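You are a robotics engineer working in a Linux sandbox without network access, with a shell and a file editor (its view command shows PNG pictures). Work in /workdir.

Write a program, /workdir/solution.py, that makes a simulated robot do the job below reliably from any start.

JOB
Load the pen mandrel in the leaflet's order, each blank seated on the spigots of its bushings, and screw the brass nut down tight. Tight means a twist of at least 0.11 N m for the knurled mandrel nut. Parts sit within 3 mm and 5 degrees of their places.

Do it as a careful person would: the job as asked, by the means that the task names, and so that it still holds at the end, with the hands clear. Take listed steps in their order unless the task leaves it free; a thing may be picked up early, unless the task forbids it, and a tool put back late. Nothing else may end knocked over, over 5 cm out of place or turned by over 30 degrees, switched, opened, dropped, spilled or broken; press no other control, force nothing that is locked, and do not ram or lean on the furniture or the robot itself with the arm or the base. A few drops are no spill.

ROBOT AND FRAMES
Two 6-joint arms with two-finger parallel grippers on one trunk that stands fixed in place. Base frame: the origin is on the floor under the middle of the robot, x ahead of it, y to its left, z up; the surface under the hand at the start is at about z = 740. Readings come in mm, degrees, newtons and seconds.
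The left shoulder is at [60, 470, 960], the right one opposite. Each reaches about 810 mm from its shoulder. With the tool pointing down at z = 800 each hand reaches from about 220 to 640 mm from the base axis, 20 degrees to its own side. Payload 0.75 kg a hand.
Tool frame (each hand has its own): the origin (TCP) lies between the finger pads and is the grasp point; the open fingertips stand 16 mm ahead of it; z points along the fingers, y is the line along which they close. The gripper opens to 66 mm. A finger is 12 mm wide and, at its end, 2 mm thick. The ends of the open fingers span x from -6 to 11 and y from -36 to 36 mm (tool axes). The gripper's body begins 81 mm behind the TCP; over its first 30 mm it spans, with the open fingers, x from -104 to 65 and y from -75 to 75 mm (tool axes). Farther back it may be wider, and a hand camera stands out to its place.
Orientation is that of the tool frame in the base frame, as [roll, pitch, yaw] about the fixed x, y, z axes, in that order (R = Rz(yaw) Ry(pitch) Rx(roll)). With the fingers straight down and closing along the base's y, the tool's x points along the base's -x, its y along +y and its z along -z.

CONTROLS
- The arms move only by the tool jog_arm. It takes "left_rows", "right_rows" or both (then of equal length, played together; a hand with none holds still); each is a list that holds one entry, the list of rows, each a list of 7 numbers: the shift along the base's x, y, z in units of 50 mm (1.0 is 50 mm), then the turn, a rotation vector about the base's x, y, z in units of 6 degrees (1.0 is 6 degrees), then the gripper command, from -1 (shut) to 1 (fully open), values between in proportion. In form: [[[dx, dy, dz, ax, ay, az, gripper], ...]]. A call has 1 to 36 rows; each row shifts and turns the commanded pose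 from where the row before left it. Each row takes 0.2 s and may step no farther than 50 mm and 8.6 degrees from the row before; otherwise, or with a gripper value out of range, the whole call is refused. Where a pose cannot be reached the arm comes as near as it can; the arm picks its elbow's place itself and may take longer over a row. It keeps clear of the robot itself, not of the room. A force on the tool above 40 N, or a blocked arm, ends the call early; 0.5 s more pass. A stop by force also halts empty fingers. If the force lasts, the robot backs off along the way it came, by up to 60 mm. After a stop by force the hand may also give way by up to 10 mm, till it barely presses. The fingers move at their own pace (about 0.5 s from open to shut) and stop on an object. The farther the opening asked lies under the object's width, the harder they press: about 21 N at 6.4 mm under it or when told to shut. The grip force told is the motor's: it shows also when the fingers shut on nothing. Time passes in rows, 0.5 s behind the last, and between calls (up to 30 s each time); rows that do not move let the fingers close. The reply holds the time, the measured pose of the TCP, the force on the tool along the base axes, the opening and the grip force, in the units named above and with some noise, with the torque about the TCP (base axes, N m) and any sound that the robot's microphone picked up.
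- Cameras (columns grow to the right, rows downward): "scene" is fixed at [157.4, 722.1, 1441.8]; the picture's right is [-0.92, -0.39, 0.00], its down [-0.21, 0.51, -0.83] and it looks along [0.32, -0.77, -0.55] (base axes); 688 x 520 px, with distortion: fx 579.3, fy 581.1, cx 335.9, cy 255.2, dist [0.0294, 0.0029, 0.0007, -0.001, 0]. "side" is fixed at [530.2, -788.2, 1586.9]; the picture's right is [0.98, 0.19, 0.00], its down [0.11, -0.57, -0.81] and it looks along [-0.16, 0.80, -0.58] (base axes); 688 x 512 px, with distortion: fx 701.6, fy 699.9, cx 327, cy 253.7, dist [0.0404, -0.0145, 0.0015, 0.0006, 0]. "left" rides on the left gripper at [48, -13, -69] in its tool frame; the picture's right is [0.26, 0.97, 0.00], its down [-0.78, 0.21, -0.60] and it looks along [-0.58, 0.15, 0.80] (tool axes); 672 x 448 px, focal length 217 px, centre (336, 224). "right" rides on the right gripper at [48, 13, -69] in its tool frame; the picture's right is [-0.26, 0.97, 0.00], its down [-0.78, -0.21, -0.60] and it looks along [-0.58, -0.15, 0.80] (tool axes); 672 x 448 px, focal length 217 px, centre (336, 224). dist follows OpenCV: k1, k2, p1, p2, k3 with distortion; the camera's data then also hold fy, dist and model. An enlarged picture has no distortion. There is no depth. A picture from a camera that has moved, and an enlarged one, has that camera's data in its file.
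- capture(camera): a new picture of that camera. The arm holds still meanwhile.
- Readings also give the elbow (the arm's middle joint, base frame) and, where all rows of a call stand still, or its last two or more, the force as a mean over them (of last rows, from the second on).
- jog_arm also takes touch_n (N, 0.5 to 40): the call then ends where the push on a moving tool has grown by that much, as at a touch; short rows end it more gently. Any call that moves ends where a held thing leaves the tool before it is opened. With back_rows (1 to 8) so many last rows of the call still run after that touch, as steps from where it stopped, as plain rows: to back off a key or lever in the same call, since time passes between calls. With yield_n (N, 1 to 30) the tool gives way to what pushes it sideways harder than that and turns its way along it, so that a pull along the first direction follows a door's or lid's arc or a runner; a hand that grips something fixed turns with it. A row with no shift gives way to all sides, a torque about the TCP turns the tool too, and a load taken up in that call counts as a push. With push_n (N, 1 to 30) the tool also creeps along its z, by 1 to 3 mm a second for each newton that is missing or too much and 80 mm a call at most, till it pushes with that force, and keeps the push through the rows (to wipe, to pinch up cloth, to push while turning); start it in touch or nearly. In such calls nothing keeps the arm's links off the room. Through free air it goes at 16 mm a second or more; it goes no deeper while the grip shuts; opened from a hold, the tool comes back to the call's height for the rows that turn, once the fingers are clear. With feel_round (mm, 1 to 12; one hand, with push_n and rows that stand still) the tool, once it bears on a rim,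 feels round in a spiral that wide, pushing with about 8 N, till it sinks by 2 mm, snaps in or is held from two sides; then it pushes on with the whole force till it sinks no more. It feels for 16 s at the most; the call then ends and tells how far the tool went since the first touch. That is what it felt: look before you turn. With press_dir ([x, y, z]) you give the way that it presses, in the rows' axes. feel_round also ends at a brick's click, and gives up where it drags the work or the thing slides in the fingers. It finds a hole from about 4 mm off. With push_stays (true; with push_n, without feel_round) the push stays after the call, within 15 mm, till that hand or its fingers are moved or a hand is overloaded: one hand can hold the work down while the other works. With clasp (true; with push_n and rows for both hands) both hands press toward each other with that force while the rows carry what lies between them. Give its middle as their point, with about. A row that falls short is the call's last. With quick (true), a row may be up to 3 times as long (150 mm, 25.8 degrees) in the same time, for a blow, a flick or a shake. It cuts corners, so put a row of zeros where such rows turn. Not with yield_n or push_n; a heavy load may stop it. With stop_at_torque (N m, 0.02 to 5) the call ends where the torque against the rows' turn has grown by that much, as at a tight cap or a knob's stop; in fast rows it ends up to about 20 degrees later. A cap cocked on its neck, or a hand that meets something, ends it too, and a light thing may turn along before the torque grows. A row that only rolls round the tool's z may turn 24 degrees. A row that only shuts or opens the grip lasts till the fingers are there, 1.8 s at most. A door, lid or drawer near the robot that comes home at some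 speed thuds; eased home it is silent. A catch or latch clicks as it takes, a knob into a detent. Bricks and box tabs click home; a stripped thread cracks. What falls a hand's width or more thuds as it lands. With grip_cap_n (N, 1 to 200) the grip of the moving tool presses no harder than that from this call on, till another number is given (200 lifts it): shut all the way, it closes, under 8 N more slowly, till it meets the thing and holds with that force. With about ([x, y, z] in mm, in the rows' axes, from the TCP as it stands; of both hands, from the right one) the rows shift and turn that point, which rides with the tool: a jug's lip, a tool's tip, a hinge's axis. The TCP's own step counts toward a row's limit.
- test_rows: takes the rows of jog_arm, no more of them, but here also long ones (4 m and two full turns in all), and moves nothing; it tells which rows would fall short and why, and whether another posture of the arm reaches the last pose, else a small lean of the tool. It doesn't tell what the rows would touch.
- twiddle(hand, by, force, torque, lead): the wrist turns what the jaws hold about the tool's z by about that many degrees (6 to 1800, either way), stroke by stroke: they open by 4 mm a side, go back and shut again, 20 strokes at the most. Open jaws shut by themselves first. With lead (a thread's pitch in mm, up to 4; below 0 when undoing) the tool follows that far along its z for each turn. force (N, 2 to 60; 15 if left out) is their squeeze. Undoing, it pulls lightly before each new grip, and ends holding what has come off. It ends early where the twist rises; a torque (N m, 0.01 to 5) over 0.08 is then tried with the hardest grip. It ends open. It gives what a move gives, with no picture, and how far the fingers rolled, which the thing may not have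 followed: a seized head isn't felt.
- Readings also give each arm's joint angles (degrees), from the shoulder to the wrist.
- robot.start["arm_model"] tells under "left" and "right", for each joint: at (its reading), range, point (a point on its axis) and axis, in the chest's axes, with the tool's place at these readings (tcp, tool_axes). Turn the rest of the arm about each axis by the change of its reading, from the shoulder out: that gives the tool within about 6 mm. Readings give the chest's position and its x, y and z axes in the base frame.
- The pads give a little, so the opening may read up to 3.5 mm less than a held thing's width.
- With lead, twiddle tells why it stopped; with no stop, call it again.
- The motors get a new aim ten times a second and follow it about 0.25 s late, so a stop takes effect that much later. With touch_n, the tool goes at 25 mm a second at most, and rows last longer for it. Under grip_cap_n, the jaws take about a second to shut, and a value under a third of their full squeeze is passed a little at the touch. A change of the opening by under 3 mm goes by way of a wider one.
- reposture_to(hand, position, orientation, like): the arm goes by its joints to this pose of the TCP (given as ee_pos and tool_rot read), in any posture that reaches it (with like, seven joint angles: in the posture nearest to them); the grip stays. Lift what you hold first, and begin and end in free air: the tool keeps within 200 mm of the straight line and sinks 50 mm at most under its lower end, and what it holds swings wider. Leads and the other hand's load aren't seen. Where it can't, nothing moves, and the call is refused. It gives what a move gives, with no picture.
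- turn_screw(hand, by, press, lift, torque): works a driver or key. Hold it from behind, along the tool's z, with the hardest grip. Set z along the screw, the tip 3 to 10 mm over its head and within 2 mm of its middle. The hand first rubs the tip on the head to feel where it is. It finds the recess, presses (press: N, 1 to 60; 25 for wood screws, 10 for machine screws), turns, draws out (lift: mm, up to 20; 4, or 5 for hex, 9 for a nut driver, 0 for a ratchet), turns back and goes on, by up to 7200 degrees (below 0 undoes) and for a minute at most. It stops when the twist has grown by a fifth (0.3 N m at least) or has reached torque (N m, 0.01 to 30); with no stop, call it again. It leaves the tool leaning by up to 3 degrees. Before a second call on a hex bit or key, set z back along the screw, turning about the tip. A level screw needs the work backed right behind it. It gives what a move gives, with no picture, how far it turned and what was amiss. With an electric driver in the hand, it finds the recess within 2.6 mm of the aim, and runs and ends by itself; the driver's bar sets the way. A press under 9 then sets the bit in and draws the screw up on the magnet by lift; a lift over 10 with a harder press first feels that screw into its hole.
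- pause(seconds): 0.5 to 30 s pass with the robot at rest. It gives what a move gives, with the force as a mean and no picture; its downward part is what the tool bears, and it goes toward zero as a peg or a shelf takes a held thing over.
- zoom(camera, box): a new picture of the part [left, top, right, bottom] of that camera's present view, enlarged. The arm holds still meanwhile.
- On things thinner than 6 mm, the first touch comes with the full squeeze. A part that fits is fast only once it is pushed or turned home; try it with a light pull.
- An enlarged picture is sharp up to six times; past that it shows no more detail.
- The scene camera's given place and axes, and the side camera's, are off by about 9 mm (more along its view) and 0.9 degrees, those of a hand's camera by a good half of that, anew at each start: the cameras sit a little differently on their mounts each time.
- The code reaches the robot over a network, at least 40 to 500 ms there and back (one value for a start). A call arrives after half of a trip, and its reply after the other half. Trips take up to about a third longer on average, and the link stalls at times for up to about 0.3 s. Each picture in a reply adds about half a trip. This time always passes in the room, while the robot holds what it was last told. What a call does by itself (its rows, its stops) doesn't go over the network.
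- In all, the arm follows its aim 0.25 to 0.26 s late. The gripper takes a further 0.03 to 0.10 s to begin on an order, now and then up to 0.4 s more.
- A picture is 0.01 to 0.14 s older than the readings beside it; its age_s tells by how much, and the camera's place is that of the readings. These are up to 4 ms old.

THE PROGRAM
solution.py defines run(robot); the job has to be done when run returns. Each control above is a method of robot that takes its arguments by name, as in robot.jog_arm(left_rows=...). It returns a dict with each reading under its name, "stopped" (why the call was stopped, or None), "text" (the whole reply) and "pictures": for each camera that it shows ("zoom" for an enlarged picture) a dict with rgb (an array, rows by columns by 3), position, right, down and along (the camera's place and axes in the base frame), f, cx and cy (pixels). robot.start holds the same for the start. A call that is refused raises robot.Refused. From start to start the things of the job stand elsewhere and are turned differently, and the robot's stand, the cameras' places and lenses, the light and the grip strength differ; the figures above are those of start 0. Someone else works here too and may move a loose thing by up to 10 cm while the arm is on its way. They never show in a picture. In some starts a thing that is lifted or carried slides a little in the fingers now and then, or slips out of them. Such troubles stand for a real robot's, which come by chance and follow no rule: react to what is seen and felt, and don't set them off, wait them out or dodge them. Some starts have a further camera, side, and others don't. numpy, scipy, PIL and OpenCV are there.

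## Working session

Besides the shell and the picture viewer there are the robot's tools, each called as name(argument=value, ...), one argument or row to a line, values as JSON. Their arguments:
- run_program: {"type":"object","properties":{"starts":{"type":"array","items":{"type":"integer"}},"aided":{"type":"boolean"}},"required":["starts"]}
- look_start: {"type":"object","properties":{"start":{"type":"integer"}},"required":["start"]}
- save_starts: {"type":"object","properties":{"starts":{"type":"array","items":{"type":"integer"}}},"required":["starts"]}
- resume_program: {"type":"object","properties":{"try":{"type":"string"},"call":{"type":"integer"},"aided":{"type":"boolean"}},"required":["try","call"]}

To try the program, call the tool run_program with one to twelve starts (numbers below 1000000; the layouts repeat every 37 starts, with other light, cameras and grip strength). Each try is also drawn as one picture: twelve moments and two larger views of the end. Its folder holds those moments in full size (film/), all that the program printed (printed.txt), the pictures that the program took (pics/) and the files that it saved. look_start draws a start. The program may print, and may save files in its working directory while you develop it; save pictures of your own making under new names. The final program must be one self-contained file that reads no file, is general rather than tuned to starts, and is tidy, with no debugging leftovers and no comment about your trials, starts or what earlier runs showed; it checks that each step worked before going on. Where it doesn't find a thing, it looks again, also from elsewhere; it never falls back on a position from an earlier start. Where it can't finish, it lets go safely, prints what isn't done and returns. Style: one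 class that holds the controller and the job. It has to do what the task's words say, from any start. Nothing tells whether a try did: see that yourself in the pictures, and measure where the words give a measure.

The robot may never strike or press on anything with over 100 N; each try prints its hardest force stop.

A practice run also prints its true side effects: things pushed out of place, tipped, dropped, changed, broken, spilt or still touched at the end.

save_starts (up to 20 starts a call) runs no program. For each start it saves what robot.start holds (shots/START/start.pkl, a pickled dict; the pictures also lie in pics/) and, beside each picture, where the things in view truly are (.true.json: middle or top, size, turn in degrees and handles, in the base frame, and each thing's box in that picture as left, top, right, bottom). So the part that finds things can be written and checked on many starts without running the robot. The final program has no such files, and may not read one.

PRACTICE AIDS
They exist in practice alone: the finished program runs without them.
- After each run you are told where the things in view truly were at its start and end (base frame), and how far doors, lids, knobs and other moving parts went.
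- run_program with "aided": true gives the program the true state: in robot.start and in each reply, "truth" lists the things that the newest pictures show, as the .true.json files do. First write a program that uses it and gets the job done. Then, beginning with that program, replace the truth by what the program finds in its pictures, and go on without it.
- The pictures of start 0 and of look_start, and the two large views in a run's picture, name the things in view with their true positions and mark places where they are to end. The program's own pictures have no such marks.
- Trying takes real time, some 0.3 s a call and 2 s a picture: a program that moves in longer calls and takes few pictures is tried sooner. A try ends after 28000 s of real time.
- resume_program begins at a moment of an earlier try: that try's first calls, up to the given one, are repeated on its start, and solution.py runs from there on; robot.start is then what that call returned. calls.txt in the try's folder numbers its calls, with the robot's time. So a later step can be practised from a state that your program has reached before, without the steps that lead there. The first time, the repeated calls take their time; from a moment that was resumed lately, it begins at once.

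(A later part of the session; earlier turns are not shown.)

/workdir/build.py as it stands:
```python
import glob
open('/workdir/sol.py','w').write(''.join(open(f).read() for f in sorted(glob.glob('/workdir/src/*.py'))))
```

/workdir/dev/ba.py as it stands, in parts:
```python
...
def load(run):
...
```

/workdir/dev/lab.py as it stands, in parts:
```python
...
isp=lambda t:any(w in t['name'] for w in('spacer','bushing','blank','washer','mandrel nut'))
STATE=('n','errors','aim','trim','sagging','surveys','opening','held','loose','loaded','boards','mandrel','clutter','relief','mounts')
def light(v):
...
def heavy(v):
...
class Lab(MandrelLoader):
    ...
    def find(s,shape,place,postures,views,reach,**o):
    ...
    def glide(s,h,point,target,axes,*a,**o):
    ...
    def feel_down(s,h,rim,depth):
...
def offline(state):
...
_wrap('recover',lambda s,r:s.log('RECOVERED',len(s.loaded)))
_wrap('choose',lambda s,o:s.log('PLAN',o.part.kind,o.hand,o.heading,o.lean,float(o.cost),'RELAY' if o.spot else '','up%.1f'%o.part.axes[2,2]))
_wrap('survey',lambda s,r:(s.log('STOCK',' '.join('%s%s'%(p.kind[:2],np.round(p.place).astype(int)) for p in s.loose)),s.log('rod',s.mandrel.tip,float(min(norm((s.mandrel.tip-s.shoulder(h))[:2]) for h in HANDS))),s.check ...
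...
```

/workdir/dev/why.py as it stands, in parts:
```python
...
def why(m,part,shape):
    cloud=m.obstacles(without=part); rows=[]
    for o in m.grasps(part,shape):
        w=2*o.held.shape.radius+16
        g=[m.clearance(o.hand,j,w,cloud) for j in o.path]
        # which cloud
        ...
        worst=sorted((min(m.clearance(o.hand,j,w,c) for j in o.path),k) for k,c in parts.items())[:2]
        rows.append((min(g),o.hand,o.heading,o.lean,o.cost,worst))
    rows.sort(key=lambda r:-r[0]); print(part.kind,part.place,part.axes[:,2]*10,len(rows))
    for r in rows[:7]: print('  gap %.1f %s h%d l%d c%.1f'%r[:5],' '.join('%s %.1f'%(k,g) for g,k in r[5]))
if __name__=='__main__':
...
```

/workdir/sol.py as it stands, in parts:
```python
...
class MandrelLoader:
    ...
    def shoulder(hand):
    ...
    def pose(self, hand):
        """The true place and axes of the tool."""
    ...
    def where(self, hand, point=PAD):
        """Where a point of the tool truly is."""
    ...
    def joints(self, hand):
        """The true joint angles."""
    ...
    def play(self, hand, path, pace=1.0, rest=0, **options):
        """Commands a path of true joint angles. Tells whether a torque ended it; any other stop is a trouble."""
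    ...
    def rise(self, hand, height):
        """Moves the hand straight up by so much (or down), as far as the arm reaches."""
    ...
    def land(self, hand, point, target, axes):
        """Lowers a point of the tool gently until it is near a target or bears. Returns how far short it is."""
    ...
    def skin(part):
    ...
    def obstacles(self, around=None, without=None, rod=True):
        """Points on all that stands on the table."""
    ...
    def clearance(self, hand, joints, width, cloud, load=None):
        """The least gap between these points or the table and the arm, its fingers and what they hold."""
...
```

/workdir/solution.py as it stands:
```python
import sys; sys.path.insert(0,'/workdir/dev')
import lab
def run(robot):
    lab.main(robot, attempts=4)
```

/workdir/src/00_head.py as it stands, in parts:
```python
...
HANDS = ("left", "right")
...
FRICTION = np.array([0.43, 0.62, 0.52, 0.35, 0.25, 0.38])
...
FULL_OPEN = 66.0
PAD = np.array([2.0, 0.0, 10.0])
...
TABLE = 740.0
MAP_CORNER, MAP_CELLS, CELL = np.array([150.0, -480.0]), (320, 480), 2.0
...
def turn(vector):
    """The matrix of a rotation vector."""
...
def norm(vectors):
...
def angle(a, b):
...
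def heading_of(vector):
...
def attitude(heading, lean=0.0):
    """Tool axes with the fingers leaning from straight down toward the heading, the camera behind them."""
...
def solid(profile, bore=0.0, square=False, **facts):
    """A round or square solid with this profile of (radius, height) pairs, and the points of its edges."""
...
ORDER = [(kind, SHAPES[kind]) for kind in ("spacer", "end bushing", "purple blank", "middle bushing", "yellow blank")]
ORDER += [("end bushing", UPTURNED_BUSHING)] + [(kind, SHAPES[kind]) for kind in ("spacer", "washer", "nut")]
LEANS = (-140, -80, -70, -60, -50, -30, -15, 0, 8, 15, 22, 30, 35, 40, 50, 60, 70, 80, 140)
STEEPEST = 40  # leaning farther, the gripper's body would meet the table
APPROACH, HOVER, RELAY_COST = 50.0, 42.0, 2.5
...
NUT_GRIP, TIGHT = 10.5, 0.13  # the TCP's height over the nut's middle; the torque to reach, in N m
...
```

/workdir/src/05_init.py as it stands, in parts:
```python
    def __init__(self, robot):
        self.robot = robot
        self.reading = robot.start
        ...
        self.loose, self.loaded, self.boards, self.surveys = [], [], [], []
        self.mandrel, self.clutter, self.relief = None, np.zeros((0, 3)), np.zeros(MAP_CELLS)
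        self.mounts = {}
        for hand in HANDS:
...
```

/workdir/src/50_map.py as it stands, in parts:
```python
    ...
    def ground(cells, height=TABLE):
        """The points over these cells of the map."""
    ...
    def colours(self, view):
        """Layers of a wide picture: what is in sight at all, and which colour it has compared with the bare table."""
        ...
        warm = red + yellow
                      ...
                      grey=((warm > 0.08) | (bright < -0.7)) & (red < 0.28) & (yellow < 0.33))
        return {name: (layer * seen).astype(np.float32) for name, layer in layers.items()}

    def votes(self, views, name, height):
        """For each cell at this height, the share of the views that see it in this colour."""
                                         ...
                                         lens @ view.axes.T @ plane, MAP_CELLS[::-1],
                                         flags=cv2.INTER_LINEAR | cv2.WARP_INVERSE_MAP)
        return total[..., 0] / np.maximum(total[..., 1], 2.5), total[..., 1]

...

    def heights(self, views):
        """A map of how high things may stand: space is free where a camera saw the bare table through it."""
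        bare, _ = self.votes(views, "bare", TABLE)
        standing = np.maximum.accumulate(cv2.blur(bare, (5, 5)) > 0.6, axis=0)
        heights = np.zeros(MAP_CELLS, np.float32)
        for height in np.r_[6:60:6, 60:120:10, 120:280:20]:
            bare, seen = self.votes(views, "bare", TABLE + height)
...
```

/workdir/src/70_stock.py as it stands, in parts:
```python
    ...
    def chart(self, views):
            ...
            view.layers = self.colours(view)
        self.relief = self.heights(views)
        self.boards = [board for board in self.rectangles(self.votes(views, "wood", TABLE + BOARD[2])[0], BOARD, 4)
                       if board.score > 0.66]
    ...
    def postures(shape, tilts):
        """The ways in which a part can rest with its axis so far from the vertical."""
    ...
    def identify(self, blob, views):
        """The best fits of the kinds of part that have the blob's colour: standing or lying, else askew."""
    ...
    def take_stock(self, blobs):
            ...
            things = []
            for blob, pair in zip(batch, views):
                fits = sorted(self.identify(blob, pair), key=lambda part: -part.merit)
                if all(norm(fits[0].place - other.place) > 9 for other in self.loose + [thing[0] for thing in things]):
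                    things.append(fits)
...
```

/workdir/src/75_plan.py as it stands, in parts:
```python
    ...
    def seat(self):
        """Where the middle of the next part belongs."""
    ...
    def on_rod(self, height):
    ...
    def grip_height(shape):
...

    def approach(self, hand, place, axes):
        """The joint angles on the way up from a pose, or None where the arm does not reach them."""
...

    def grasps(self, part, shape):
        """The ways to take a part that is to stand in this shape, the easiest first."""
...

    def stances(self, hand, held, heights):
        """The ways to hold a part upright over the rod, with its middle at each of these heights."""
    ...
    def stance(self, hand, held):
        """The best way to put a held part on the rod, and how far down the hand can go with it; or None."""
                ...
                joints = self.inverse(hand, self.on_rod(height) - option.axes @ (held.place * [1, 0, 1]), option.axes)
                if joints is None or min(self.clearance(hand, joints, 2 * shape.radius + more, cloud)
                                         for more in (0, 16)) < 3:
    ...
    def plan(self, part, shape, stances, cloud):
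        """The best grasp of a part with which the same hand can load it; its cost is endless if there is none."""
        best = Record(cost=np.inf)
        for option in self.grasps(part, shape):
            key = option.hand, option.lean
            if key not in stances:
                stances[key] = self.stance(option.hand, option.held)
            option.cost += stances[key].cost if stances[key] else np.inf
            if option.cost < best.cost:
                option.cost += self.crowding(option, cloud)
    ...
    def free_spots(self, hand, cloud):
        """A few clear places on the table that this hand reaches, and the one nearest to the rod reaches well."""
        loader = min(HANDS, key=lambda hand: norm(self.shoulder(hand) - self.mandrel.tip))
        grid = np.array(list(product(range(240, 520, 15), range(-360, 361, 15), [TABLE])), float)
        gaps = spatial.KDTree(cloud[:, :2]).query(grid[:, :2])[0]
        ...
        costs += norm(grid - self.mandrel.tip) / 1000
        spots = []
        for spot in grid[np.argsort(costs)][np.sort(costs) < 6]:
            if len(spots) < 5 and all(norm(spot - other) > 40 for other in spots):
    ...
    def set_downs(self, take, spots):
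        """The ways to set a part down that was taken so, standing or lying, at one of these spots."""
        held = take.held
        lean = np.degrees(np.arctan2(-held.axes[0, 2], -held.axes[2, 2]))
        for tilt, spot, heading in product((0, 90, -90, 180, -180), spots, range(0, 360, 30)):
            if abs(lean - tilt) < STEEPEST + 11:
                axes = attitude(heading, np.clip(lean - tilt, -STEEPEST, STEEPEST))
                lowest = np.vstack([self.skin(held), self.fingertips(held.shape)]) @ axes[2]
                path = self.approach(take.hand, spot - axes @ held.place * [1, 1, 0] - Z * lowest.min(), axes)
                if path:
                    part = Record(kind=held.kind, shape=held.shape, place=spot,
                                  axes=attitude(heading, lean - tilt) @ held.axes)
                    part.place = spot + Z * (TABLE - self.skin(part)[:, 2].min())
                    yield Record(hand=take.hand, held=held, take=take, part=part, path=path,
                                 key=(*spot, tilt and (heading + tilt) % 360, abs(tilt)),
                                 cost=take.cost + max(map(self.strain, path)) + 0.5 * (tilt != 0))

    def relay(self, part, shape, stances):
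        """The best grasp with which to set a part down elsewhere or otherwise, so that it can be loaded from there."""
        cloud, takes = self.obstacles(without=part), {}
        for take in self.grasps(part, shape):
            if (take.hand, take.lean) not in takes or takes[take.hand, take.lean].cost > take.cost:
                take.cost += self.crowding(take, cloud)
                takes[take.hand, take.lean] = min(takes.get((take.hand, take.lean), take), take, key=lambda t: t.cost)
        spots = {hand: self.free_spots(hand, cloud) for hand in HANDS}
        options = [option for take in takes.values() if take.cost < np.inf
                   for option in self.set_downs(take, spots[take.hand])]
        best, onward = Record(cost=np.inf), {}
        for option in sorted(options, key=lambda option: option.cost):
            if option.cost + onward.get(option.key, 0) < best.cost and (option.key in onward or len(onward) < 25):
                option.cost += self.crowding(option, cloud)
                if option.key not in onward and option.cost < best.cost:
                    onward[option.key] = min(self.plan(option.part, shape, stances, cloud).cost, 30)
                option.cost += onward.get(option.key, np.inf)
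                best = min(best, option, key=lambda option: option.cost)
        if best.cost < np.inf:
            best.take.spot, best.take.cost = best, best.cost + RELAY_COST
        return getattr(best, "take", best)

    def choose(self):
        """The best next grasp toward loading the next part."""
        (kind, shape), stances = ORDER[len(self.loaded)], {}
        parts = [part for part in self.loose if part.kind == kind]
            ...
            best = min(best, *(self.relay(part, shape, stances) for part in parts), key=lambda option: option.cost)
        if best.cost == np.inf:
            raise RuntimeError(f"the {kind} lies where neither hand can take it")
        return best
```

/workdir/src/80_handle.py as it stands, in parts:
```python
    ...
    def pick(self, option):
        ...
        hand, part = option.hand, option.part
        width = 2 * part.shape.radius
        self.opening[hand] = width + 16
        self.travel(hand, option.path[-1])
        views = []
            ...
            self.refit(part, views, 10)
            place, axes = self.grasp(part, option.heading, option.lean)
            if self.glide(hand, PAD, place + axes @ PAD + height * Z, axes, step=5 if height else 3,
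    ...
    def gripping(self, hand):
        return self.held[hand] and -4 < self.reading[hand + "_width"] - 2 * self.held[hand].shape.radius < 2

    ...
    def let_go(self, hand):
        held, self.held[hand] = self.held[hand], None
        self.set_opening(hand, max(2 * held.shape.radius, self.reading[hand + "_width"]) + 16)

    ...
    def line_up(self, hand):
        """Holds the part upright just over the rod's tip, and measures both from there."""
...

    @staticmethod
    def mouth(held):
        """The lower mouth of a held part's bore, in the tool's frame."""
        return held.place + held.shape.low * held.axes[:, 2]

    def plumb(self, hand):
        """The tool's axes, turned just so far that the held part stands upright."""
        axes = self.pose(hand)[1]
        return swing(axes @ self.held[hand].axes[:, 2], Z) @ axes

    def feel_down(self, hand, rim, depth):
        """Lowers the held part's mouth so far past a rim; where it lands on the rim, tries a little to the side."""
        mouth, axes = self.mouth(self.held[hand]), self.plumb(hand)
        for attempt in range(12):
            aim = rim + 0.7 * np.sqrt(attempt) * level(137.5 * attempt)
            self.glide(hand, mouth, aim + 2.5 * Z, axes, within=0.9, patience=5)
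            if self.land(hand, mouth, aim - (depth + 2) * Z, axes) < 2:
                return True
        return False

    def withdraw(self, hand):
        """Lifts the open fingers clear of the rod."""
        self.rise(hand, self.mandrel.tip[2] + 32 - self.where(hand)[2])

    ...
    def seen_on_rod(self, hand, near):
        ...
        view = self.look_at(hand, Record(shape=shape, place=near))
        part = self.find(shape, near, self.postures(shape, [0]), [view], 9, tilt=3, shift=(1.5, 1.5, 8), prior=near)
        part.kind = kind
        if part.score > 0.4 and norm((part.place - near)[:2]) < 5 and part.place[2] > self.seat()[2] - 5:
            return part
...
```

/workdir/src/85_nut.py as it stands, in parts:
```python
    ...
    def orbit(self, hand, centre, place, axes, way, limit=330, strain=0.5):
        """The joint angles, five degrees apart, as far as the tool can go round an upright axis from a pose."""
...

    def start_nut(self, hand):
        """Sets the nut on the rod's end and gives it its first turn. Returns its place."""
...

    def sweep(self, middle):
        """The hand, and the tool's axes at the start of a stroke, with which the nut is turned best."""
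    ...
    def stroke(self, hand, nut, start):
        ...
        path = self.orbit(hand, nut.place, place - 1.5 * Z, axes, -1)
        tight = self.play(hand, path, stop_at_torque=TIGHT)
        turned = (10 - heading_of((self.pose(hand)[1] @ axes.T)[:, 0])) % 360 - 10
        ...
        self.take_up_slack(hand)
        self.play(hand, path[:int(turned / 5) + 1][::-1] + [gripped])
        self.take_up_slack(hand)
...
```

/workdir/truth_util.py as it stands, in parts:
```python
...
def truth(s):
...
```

View /workdir/m.png

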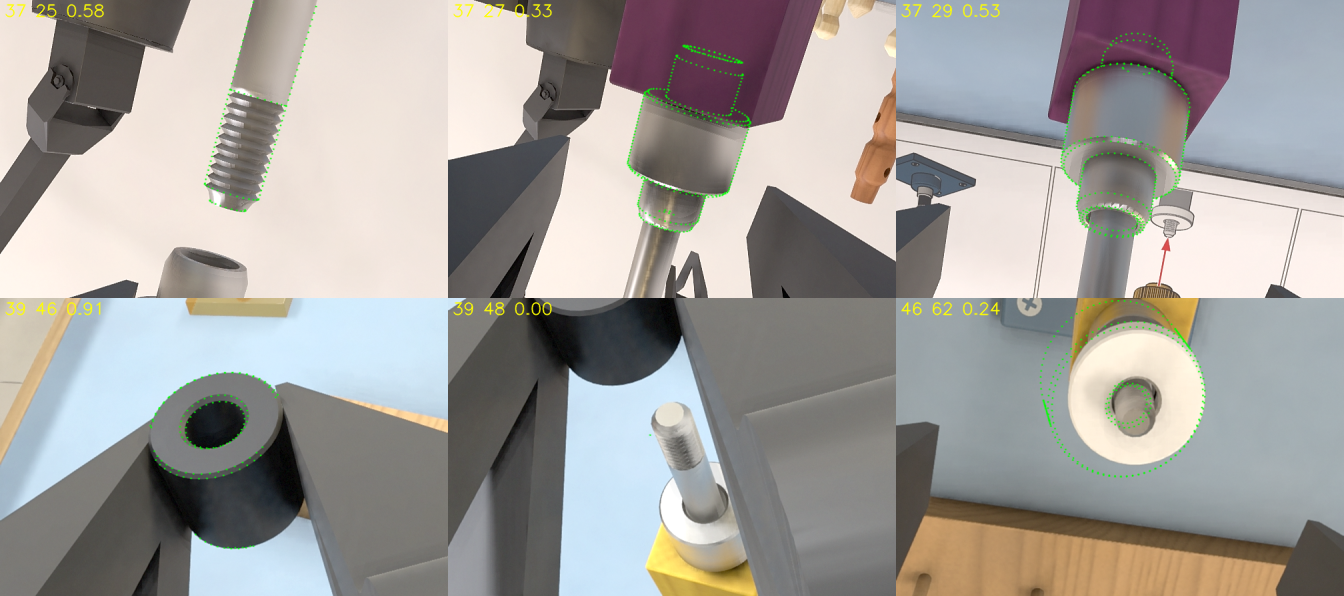

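```bash
cd /workdir; cat > dev/ed.py <<'E'
def sub(f,a,b):
    f='/workdir/src/'+f; s=open(f).read(); assert s.count(a)==1,(f,a,s.count(a)); open(f,'w').write(s.replace(a,b))
def cut(f,a,b,new):
    """replace from marker a up to (not including) marker b"""
    f='/workdir/src/'+f; s=open(f).read(); assert s.count(a)==1,(f,a,s.count(a)); i=s.index(a); j=s.index(b,i) if b else len(s); open(f,'w').write(s[:i]+new+s[j:])
E
cd dev; python3 - <<'E'
from ed import *
sub('00_head.py','LEANS = (-140, -80, -70, -60, -50, -30, -15, 0, 8, 15, 22, 30, 35, 40, 50, 60, 70, 80, 140)\n',
'''LOADING_LEANS = (0, 8, 15, 22, 30, 35, 40, 50, 60, 70, 80)  # with these, the camera sees the rod under the part
ALL_LEANS = (*range(-140, -40, 10), -30, -15, *LOADING_LEANS, *range(90, 150, 10))
''')
f='75_plan.py'
cut(f,'    @staticmethod\n    def fingertips','    def approach','''    @staticmethod
    def fingertips(held):
        return np.array(list(product((-3, 7.5), (-held.width / 2 - 4, held.width / 2 + 4), [16])))

    def grasp(self, part, heading, lean, roll=0):
        """The tool's pose round a part, counted as if the part stood upright; rolled, the fingers take its ends."""
        shape, axis = part.shape, part.axes[:, 2]
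        frame = part.axes if shape.square else turn(Z * heading_of(axis) * (abs(axis[2]) < 0.999)) @ turn(
            Y * angle(axis, Z))
        axes = frame @ attitude(heading, lean) @ turn(Z * roll)
        place = part.place + axis * (0 if roll else self.grip_height(shape)) - axes @ PAD
        floor = self.skin(part)[:, 2].min() + (2 if shape.high > 5 else -3)
        lowest = (place + self.fingertips(self.in_tool(part, place, axes)) @ axes.T)[:, 2].min()
        return place + Z * max(floor - lowest, 0), axes

    @staticmethod
    def in_tool(part, place, axes):
        """A part as the fingers hold it when they shut on it from this pose."""
        endwise = abs(axes[:, 1] @ part.axes[:, 2]) > 0.7
        return Record(kind=part.kind, shape=part.shape, place=(part.place - place) @ axes * [1, 0, 1], endwise=endwise,
                      axes=axes.T @ part.axes, width=2 * (part.shape.high if endwise else part.shape.radius))

''')
cut(f,'    def grasps(','    def stances(','''    def grasps(self, part, shape, loading):
        """The ways to take a part that is to stand in this shape, for loading or only to move it, the easiest first."""
        flips = [UPRIGHT, turn(X * 180)]
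        if shape.sided:
            flips = flips[shape is not part.shape:][:1]
        ways = list(product(range(0, 360, 90 if shape.square else 15), LOADING_LEANS if loading else ALL_LEANS, [0]))
        if not loading:
            ways += product(range(0, 360, 10), [90], (-90, 90))
        options = []
        for flip, way in product(flips, ways):
            meant = Record(kind=part.kind, shape=shape, place=part.place, axes=part.axes @ flip)
            place, axes = self.grasp(meant, *way)
            slant = angle(axes[:, 2], -Z)
            if slant > STEEPEST + 1 or abs(axes[2, 1]) > 0.2:
                continue
            held = self.in_tool(meant, place, axes)
            for hand in HANDS:
                path = self.approach(hand, place, axes)
                if path:
                    cost = max(map(self.strain, path)) + 0.02 * max(slant - 35, 0) + 0.5 * (axes[2, 0] > 0.1)
                    options.append(Record(hand=hand, way=way, part=meant, source=part, held=held, path=path, cost=cost,
                                          key=(hand, way if held.endwise else way[1]), spot=None))
        return sorted(options, key=lambda option: option.cost)

    def crowding(self, option, cloud):
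        """A cost for the least gap along a path: none from 10 mm on, endless when the hand would touch."""
        width = min(option.held.width + 16, FULL_OPEN)
        gap = min(self.clearance(option.hand, joints, width, cloud) for joints in option.path)
        return np.inf if gap < 2 else 4 * max(1 - gap / 10, 0) ** 2

''')
sub(f,"2 * shape.radius + more, cloud)","held.width + more, cloud)")
sub(f,'''        for option in self.grasps(part, shape):
            key = option.hand, option.lean
            if key not in stances:
                stances[key] = self.stance(option.hand, option.held)
            option.cost += stances[key].cost if stances[key] else np.inf
''','''        for option in self.grasps(part, shape, loading=True):
            if option.key not in stances:
                stances[option.key] = self.stance(option.hand, option.held)
            option.cost += stances[option.key].cost if stances[option.key] else np.inf
''')
cut(f,'        grid = np.array(list(product(range(240','        spots = []','''        grid = np.array(list(product(range(240, 540, 15), range(-360, 361, 15), [TABLE])), float)
        gaps = spatial.KDTree(cloud[:, :2]).query(grid[:, :2])[0]
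        gaps = np.minimum(gaps, spatial.KDTree(self.off_table).query(grid)[0] - 20)
        own, other = (norm((grid - self.shoulder(hand))[:, :2]) for hand in (hand, loader))
        costs = np.maximum([(own - 540) / 60, (np.abs(other - 450) - 60) / 30, (75 - gaps) / 15], 0).sum(0)
        costs += norm(grid - self.mandrel.tip) / 1000 + np.where(gaps < 32, np.inf, 0)
''')
sub(f,"[np.sort(costs) < 6]","[np.sort(costs) < 9]")
cut(f,'        held = take.held\n','    def choose','''        held = take.held
        upward = held.axes[:, 0 if held.endwise else 2]
        lean = np.degrees(np.arctan2(-upward[0], -upward[2]))
        for tilt, spot, heading in product((0, 90, -90, 180, -180), spots, range(0, 360, 30)):
            if abs(lean - tilt) < STEEPEST + 11:
                axes = attitude(heading, np.clip(lean - tilt, -STEEPEST, STEEPEST))
                lowest = np.vstack([self.skin(held), self.fingertips(held)]) @ axes[2]
                path = self.approach(take.hand, spot - axes @ held.place * [1, 1, 0] - Z * lowest.min(), axes)
                if path:
                    part = Record(kind=held.kind, shape=held.shape, place=spot,
                                  axes=attitude(heading, lean - tilt) @ held.axes)
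                    part.place = spot + Z * (TABLE - self.skin(part)[:, 2].min())
                    yield Record(hand=take.hand, held=held, take=take, part=part, path=path,
                                 key=(*spot, *np.round(part.axes[:, 2], 1)),
                                 cost=take.cost + max(map(self.strain, path)) + 0.5 * (part.axes[2, 2] < 0.9))

    def relay(self, part, shape, stances):
        """The best grasp with which to set a part down elsewhere or otherwise, so that it can be loaded from there."""
        cloud, takes = self.obstacles(without=part), {}
        for take in self.grasps(part, shape, loading=False):
            rival = takes.get(take.key, Record(cost=np.inf))
            if take.cost < rival.cost:
                take.cost += self.crowding(take, cloud)
                takes[take.key] = min(rival, take, key=lambda option: option.cost)
        spots = {hand: self.free_spots(hand, self.obstacles()) for hand in HANDS}
        options = [option for take in takes.values() if take.cost < np.inf
                   for option in self.set_downs(take, spots[take.hand])]
        best, onward = Record(cost=np.inf), {}
        for option in sorted(options, key=lambda option: option.cost):
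            if option.cost + onward.get(option.key, 0) < best.cost and (option.key in onward or len(onward) < 25):
                option.cost += self.crowding(option, cloud)
                if option.key not in onward and option.cost < best.cost:
                    onward[option.key] = min(self.plan(option.part, shape, stances, cloud).cost, 30)
                option.cost += onward.get(option.key, np.inf)
                best = min(best, option, key=lambda option: option.cost)
        if best.cost < np.inf:
            best.take.spot, best.take.cost = best, best.cost + RELAY_COST
        return getattr(best, "take", best)

''')
sub(f,'''        if best.cost == np.inf:
            raise RuntimeError(f"the {kind} lies''','''        gaps = [min(norm(other.place - part.place) for part in parts) for other in self.loose]
        for gap, other in sorted(zip(gaps, self.loose), key=lambda pair: pair[0]):
            if best.cost == np.inf and other.kind != kind and gap < 110:
                best = self.relay(other, other.shape, {})
        if best.cost == np.inf:
            raise RuntimeError(f"the {kind} lies''')
sub(f,'"""The best next grasp toward loading the next part."""','"""The best next grasp toward loading the next part; where that is hemmed in, a neighbour is moved away."""')
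f='50_map.py'
sub(f,'''        """A map of how high things may stand: space is free where a camera saw the bare table through it."""
        bare, _ = self.votes(views, "bare", TABLE)
        standing = np.maximum.accumulate(cv2.blur(bare, (5, 5)) > 0.6, axis=0)
        heights = np.zeros(MAP_CELLS, np.float32)
''','''        """A map of how high things may stand: space is free where a camera saw the bare table through it."""
        standing, heights = self.table_top(views), np.zeros(MAP_CELLS, np.float32)
''')
sub(f,'''    def heights(self, views):''','''    def table_top(self, views):
        """Which cells of the map lie behind the table's front edge."""
        return np.maximum.accumulate(cv2.blur(self.votes(views, "bare", TABLE)[0], (5, 5)) > 0.6, axis=0)

    def heights(self, views):''')
sub('70_stock.py','''        self.relief = self.heights(views)
''','''        self.relief, self.off_table = self.heights(views), self.ground(4 * np.argwhere(~self.table_top(views)[::4, ::4]))
''')
sub('05_init.py','''        self.mandrel, self.clutter, self.relief = None, np.zeros((0, 3)), np.zeros(MAP_CELLS)
''','''        self.mandrel, self.relief = None, np.zeros(MAP_CELLS)
        self.clutter, self.off_table = np.zeros((0, 3)), np.zeros((0, 3))
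''')
f='80_handle.py'
sub(f,'''        width = 2 * part.shape.radius
        self.opening[hand] = width + 16
''','''        self.opening[hand] = option.held.width + 16
''')
sub(f,"self.grasp(part, option.heading, option.lean)","self.grasp(part, *option.way)")
sub(f,'- 2 * self.held[hand].shape.radius < 2','- self.held[hand].width < 2')
sub(f,'max(2 * held.shape.radius, self.reading','max(held.width, self.reading')
sub(f,'''        part = self.find(shape, near, self.postures(shape, [0]), [view], 9, tilt=3, shift=(1.5, 1.5, 8), prior=near)
        part.kind = kind
''','''        showing = solid(shape.profile[shape.profile[:, 1] >= shape.stack[0]], shape.bore, shape.square)
        part = self.find(showing, near, self.postures(shape, [0]), [view], 9, tilt=3, shift=(1.5, 1.5, 8), prior=near)
        part.kind, part.shape = kind, shape
''')
f='85_nut.py'
cut(f,'    def start_nut','    def sweep','''    def wind(self, hand, path, **options):
        """Plays a path with each joint led by its friction band. Tells whether a torque ended it."""
        steps = np.diff([self.joints(hand), *path], axis=0)
        return self.play(hand, np.reshape(path, (-1, 6)) + FRICTION * np.clip(steps / 0.3, -1, 1), **options)

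    def set_nut_on(self, hand):
        """Feels for the height of the rod's end beside the nut's hole, then lets the nut drop onto it."""
        self.line_up(hand)
        tip, mouth, axes = self.mandrel.tip, self.mouth(self.held[hand]), self.plumb(hand)
        beside = tip + 4.5 * axes[:, 1]
        self.glide(hand, mouth, beside + 3 * Z, axes, within=0.9)
        self.land(hand, mouth, beside - 6 * Z, axes)
        rim = self.on_rod(np.clip(self.where(hand, mouth)[2], tip[2] - 1.5, tip[2] + 2))
        self.glide(hand, mouth, self.where(hand, mouth) + 3 * Z, axes, within=2)
        if not self.feel_down(hand, rim, 1.8):
            raise RuntimeError("the nut does not go onto the rod")
        self.land(hand, mouth, self.where(hand, mouth) - 5 * Z, axes)

    def start_nut(self, hand):
        """Gives the nut its first turn, and lets go of it once it resists a light pull. Returns its place."""
        held = self.held[hand]
        for _ in range(3):
            self.set_nut_on(hand)
            place, axes = self.pose(hand)
            self.wind(hand, self.orbit(hand, self.where(hand, self.mouth(held)), place - 7 * Z, axes, -1, 120),
                      stop_at_torque=TIGHT)
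            middle = self.where(hand, held.place)
            if self.glide(hand, held.place, middle + 7 * Z, self.pose(hand)[1], step=3, patience=3) > 3.5:
                self.let_go(hand)
                self.withdraw(hand)
                return middle
            self.rise(hand, 25)
        raise RuntimeError("the nut does not take the thread")

''')
sub(f,"tight = self.play(hand, path, stop_at_torque=TIGHT)","tight = self.wind(hand, path, stop_at_torque=TIGHT)")
sub(f,"self.play(hand, path[:int(turned / 5) + 1][::-1] + [gripped])","self.wind(hand, path[:int(turned / 5) + 1][::-1] + [gripped])")
E
cd ..; sed -i "s/'relief','mounts')/'relief','mounts','off_table')/; s/o.hand,o.heading,o.lean,/o.hand,o.way,/" dev/lab.py; python3 build.py; cd dev; cat > t30.py <<'E'
from lab import *
for st in ('036_start42/state_t207','036_start41/state_t786','036_start39/state_t535','036_start56/state_p3'):
    m=offline('/workdir/runs/%s.pkl'%st); V=pickle.load(open('/workdir/runs/%s/views.pkl'%st.split('/')[0],'rb'))[0][:18]
    for v in V: heavy(v).layers=m.colours(v)
    top=m.table_top(V); m.off_table=m.ground(4*np.argwhere(~top[::4,::4])); print(st,'edge',(150+2*top.argmax(0))[60:421:40])
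    if '56' in st: m.loose=[p for p in m.loose if p.kind!='middle bushing']; m.loaded.append(Record(shape=ORDER[3][1],place=m.seat(),axes=UPRIGHT))
    for k in range(4):
        t=time.time(); o=m.choose(); print('  ',o.part.kind,o.hand,o.way,'%.2f'%o.cost,o.spot and (o.spot.part.place,o.spot.part.axes[:,2]),'%.1fs'%(time.time()-t))
        if not o.spot: break
        m.loose=[p for p in m.loose if p is not o.source]+[o.spot.part]
E
python3 t30.py | cut -c1-170
```

```text
Traceback (most recent call last):
  File "/workdir/dev/t30.py", line 4, in <module>
    for v in V: heavy(v).layers=m.colours(v)
                                ~~~~~~~~~^^^
  File "/workdir/sol.py", line 593, in colours
    logs = np.log(cv2.GaussianBlur(view.rgb.astype(np.float32), (0, 0), 0.6) + 8)
                                   ^^^^^^^^
AttributeError: 'types.SimpleNamespace' object has no attribute 'rgb'
```

```bash
cd /workdir/dev; sed -i 's/for v in V: heavy(v).layers=m.colours(v)/for v in V: v.layers=m.colours(heavy(v))/' t30.py; python3 t30.py 2>&1 | cut -c1-170
```

```text
036_start42/state_t207 edge [188 186 186 184 186 184 184 182 182 184]
   purple blank left (30, 90, -90) 3.59 (array([285.,   0., 750.]), array([-0.9,  0.5, -0. ])) 4.6s
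   purple blank right (0, 60, 0) 0.58 None 1.7s
036_start41/state_t786 edge [210 210 212 212 212 212 214 216 216 218]
   end bushing right (180, -90, 0) 5.51 (array([ 495. , -270. ,  747.7]), array([0., 1., 0.])) 4.2s
   end bushing right (0, 60, 0) 0.74 None 0.3s
036_start39/state_t535 edge [208 206 206 206 204 204 204 206 206 206]
   spacer right (330, 90, 90) 5.40 (array([300. ,  60. , 747.5]), array([-0.9, -0.5, -0. ])) 6.2s
   spacer left (0, 60, 0) 0.74 None 0.5s
036_start56/state_p3 edge [268 266 266 266 266 266 266 268 268 268]
   yellow blank right (0, -15, 0) 4.64 (array([330.,  30., 762.]), array([-0.,  0.,  1.])) 1.1s
   yellow blank left (180, 35, 0) 0.07 None 0.6s
```

```bash
cd /workdir/dev; grep -l "truth(" t*.py | tr '\n' ' '; cat t21.py | cut -c1-200 | head -40; cat ../truth_util.py | head -30; python3 -c "
import sys; sys.path.insert(0,'/workdir')
from truth_util import truth
t=truth(4); print(type(t)); 
for x in (t if isinstance(t,list) else t.values())[:3]: print(x)" | cut -c1-300
```

```text
t11.py t7.py from lab import *
np.set_printoptions(precision=2,suppress=True)
st,R=pickle.load(open('/workdir/runs/%s/rows.pkl'%sys.argv[1],'rb')); h=sys.argv[2]
m=MandrelLoader.__new__(MandrelLoader); m.errors={h:np.zeros(12) for h in HANDS}; m.trim={h:np.zeros(6) for h in HANDS}
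cp=None; k=0
for name,kw,r in R:
    rows=kw.get(h+'_rows')
    if rows:
        m.reading=r
        if r['stopped']: cp,cR=m.read_pose(h); print('STOP',r['stopped'][:60]); k=0; continue
        if cp is None: continue
        for row in rows[0]: cp=cp+50*np.array(row[:3]); cR=turn(6*np.array(row[3:6]))@cR
        k+=1; q=m.joints(h); c=m.inverse(h,cp,cR,JOINT_RANGE+[-30,30])
        if k<5 or k%4==0: print(k,'lag',q-c,'sum %.2f'%(q-c)[[1,2,4]].sum(),'d',m.read_pose(h)[0]-cp,'sag',m.sag(h,q)[1:3],r[h+'_width'])
import json
def truth(s):
    d={}
    for c in ['scene','side','left','right']:
        try: t=json.load(open(f'/workdir/shots/{s}/pics/000_{c}.true.json'))
        except Exception as e: continue
        for x in t['things']:
            d[(x['name'],tuple(x['centre']))]=x
    return [d[k] for k in sorted(d)]
<class 'list'>
{'name': 'black spacer', 'centre': [286.0, -42.0, 747.0], 'size': [15.0, 15.0, 14.0], 'yaw': 164.0, 'tilt': 0, 'foot_top_z': [740.0, 754.0]}
{'name': 'black spacer', 'centre': [344.0, -273.0, 763.0], 'size': [15.0, 15.0, 14.0], 'yaw': -175.0, 'tilt': 0, 'foot_top_z': [756.0, 770.0], 'box': [420, 23, 434, 39]}
{'name': 'dowel board', 'centre': [378.0, -380.0, 749.0], 'size': [100.0, 160.0, 18.0], 'yaw': -90.0, 'tilt': 0, 'foot_top_z': [740.0, 758.0], 'box': [310, 0, 392, 140]}
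```

```bash
cd /workdir; for d in runs/036_start*; do echo $d $(stat -c %y $d/solution.py $d/state_s1.pkl $d/state_p2.pkl $d/log.txt | cut -c12-19); done; cd dev; cat > t31.py <<'E'
from lab import *
import resource
m=offline('/workdir/runs/036_start41/state_t786.pkl'); p=[p for p in m.loose if p.kind=='end bushing'][0]; cloud=m.obstacles(without=p)
for o in m.grasps(p,ORDER[5][1],False):
    c=m.crowding(o,cloud)
    if c<9: print(o.hand,o.way,'%.2f %.2f'%(o.cost,c))
print(resource.getrusage(0).ru_maxrss/1000)
E
python3 t31.py | head -20
```

```text
runs/036_start37 00:04:18 00:08:24 00:11:34 00:33:46
runs/036_start39 00:04:18 00:08:44 00:12:25 00:46:19
runs/036_start41 00:04:39 00:10:00 00:15:10 00:41:17
runs/036_start42 00:04:17 00:08:02 00:11:10 00:23:01
runs/036_start46 00:04:17 00:10:00 00:13:29 00:50:08
runs/036_start56 00:04:39 00:08:32 00:11:33 00:32:29
right (180, -90, 0) 0.73 1.05
99.728
```

```bash
cd /workdir/dev; sed -i 's/for o in m.grasps(part,shape):/for o in m.grasps(part,shape,False):/; s/w=2\*o.held.shape.radius+16/w=o.held.width+16/; s/o.hand,o.heading,o.lean,o.cost/o.hand,o.way,o.cost/; s/gap %.1f %s h%d l%d c%.1f.%r\[:5\]/gap %.1f %s %s c%.1f'"'"'%r[:4]/; s/in r\[5\]/in r[4]/; s/rows\[:7\]/rows[:12]/' why.py; python3 why.py 036_start41/state_t786.pkl
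```

```text
end bushing [493.8 -83.8 746.2] [10.  -0.8 -0. ] 20
  gap 4.9 right (180, -90, 0) c0.7 yel8 4.9 pur6 5.0
  gap 1.3 right (320, 90, 90) c0.1 plate 1.3 b2 5.5
  gap 1.1 right (330, 90, 90) c0.0 plate 1.1 b2 10.8
  gap 1.1 right (330, 90, -90) c0.5 plate 1.1 b2 8.9
  gap 0.8 right (340, 90, 90) c0.0 plate 0.8 b2 15.5
  gap 0.8 right (340, 90, -90) c0.5 plate 0.8 yel8 12.5
  gap 0.4 right (350, 90, 90) c0.0 plate 0.4 yel8 7.3
  gap 0.3 right (350, 90, -90) c0.6 plate 0.3 yel8 11.4
  gap -0.2 right (0, 90, -90) c0.9 plate -0.2 yel8 4.8
  gap -3.0 right (0, 90, 90) c0.9 yel8 -3.0 pur6 -2.7
  gap -3.2 right (0, 90, 0) c0.7 yel8 -3.2 pur6 -3.0
  gap -3.2 right (320, 90, -90) c0.6 plate 1.2 b2 3.4
```

```bash
cd /workdir/dev; python3 - <<'E'
from ed import *
f='75_plan.py'
cut(f,'    def crowding','    def stances','''    def crowding(self, option, cloud):
        """Chooses the fingers' opening for a path. Returns a cost for the least gap, endless where they would hit."""
        choices = []
        for spare, risk in ((16, 0), (9, 1)):
            opening = min(option.held.width + spare, FULL_OPEN)
            gap = min(self.clearance(option.hand, joints, opening, cloud) for joints in option.path)
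            choices.append((risk + 4 * max(1 - gap / 10, 0) ** 2 + 10 * (gap < 2) if gap > -1 else np.inf, opening))
            if gap > 5:
                break
        cost, option.opening = min(choices)
        return cost

''')
sub(f,'''            if best.cost == np.inf and other.kind != kind and gap < 110:
                best = self.relay(other, other.shape, {})
''','''            if best.cost > 12 and other.kind != kind and gap < (45 if best.cost < np.inf else 110):
                best = min(best, self.relay(other, other.shape, {}), key=lambda option: option.cost)
''')
sub('80_handle.py','self.opening[hand] = option.held.width + 16','self.opening[hand] = option.opening')
sub('50_map.py','(layer * seen).astype(np.float32)','(255 * layer * seen).astype(np.uint8)')
sub('50_map.py','flags=cv2.INTER_LINEAR | cv2.WARP_INVERSE_MAP)\n','flags=cv2.INTER_LINEAR | cv2.WARP_INVERSE_MAP) / np.float32(255)\n')
sub('70_stock.py','''            for blob, pair in zip(batch, views):
                fits = sorted(self.identify(blob, pair), key=lambda part: -part.merit)
''','''            for blob in batch:
                fits = sorted(self.identify(blob, views.pop(0)), key=lambda part: -part.merit)
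''')
E
cd ..; python3 build.py; cd dev; python3 t30.py 2>&1 | cut -c1-170; (while sleep 20; do free -m | awk '/Mem/{print $3}'; done > /tmp/mem.txt 2>&1 &)
```

```text
036_start42/state_t207 edge [188 186 186 184 186 184 184 182 182 184]
   purple blank left (30, 90, -90) 3.59 (array([285.,   0., 750.]), array([-0.9,  0.5, -0. ])) 5.5s
   purple blank right (0, 60, 0) 0.58 None 2.8s
036_start41/state_t786 edge [210 210 212 212 212 212 214 216 216 218]
   end bushing right (180, -90, 0) 5.51 (array([ 495. , -270. ,  747.7]), array([0., 1., 0.])) 4.4s
   end bushing right (0, 60, 0) 0.74 None 0.3s
036_start39/state_t535 edge [208 206 206 206 204 204 204 206 206 206]
   spacer right (330, 90, 90) 5.40 (array([300. ,  60. , 747.5]), array([-0.9, -0.5, -0. ])) 4.9s
   spacer left (0, 60, 0) 0.74 None 0.5s
036_start56/state_p3 edge [268 266 266 266 266 266 266 268 268 268]
   yellow blank right (0, -15, 0) 4.64 (array([330.,  30., 762.]), array([-0.,  0.,  1.])) 1.2s
   yellow blank left (180, 35, 0) 0.07 None 0.6s
```

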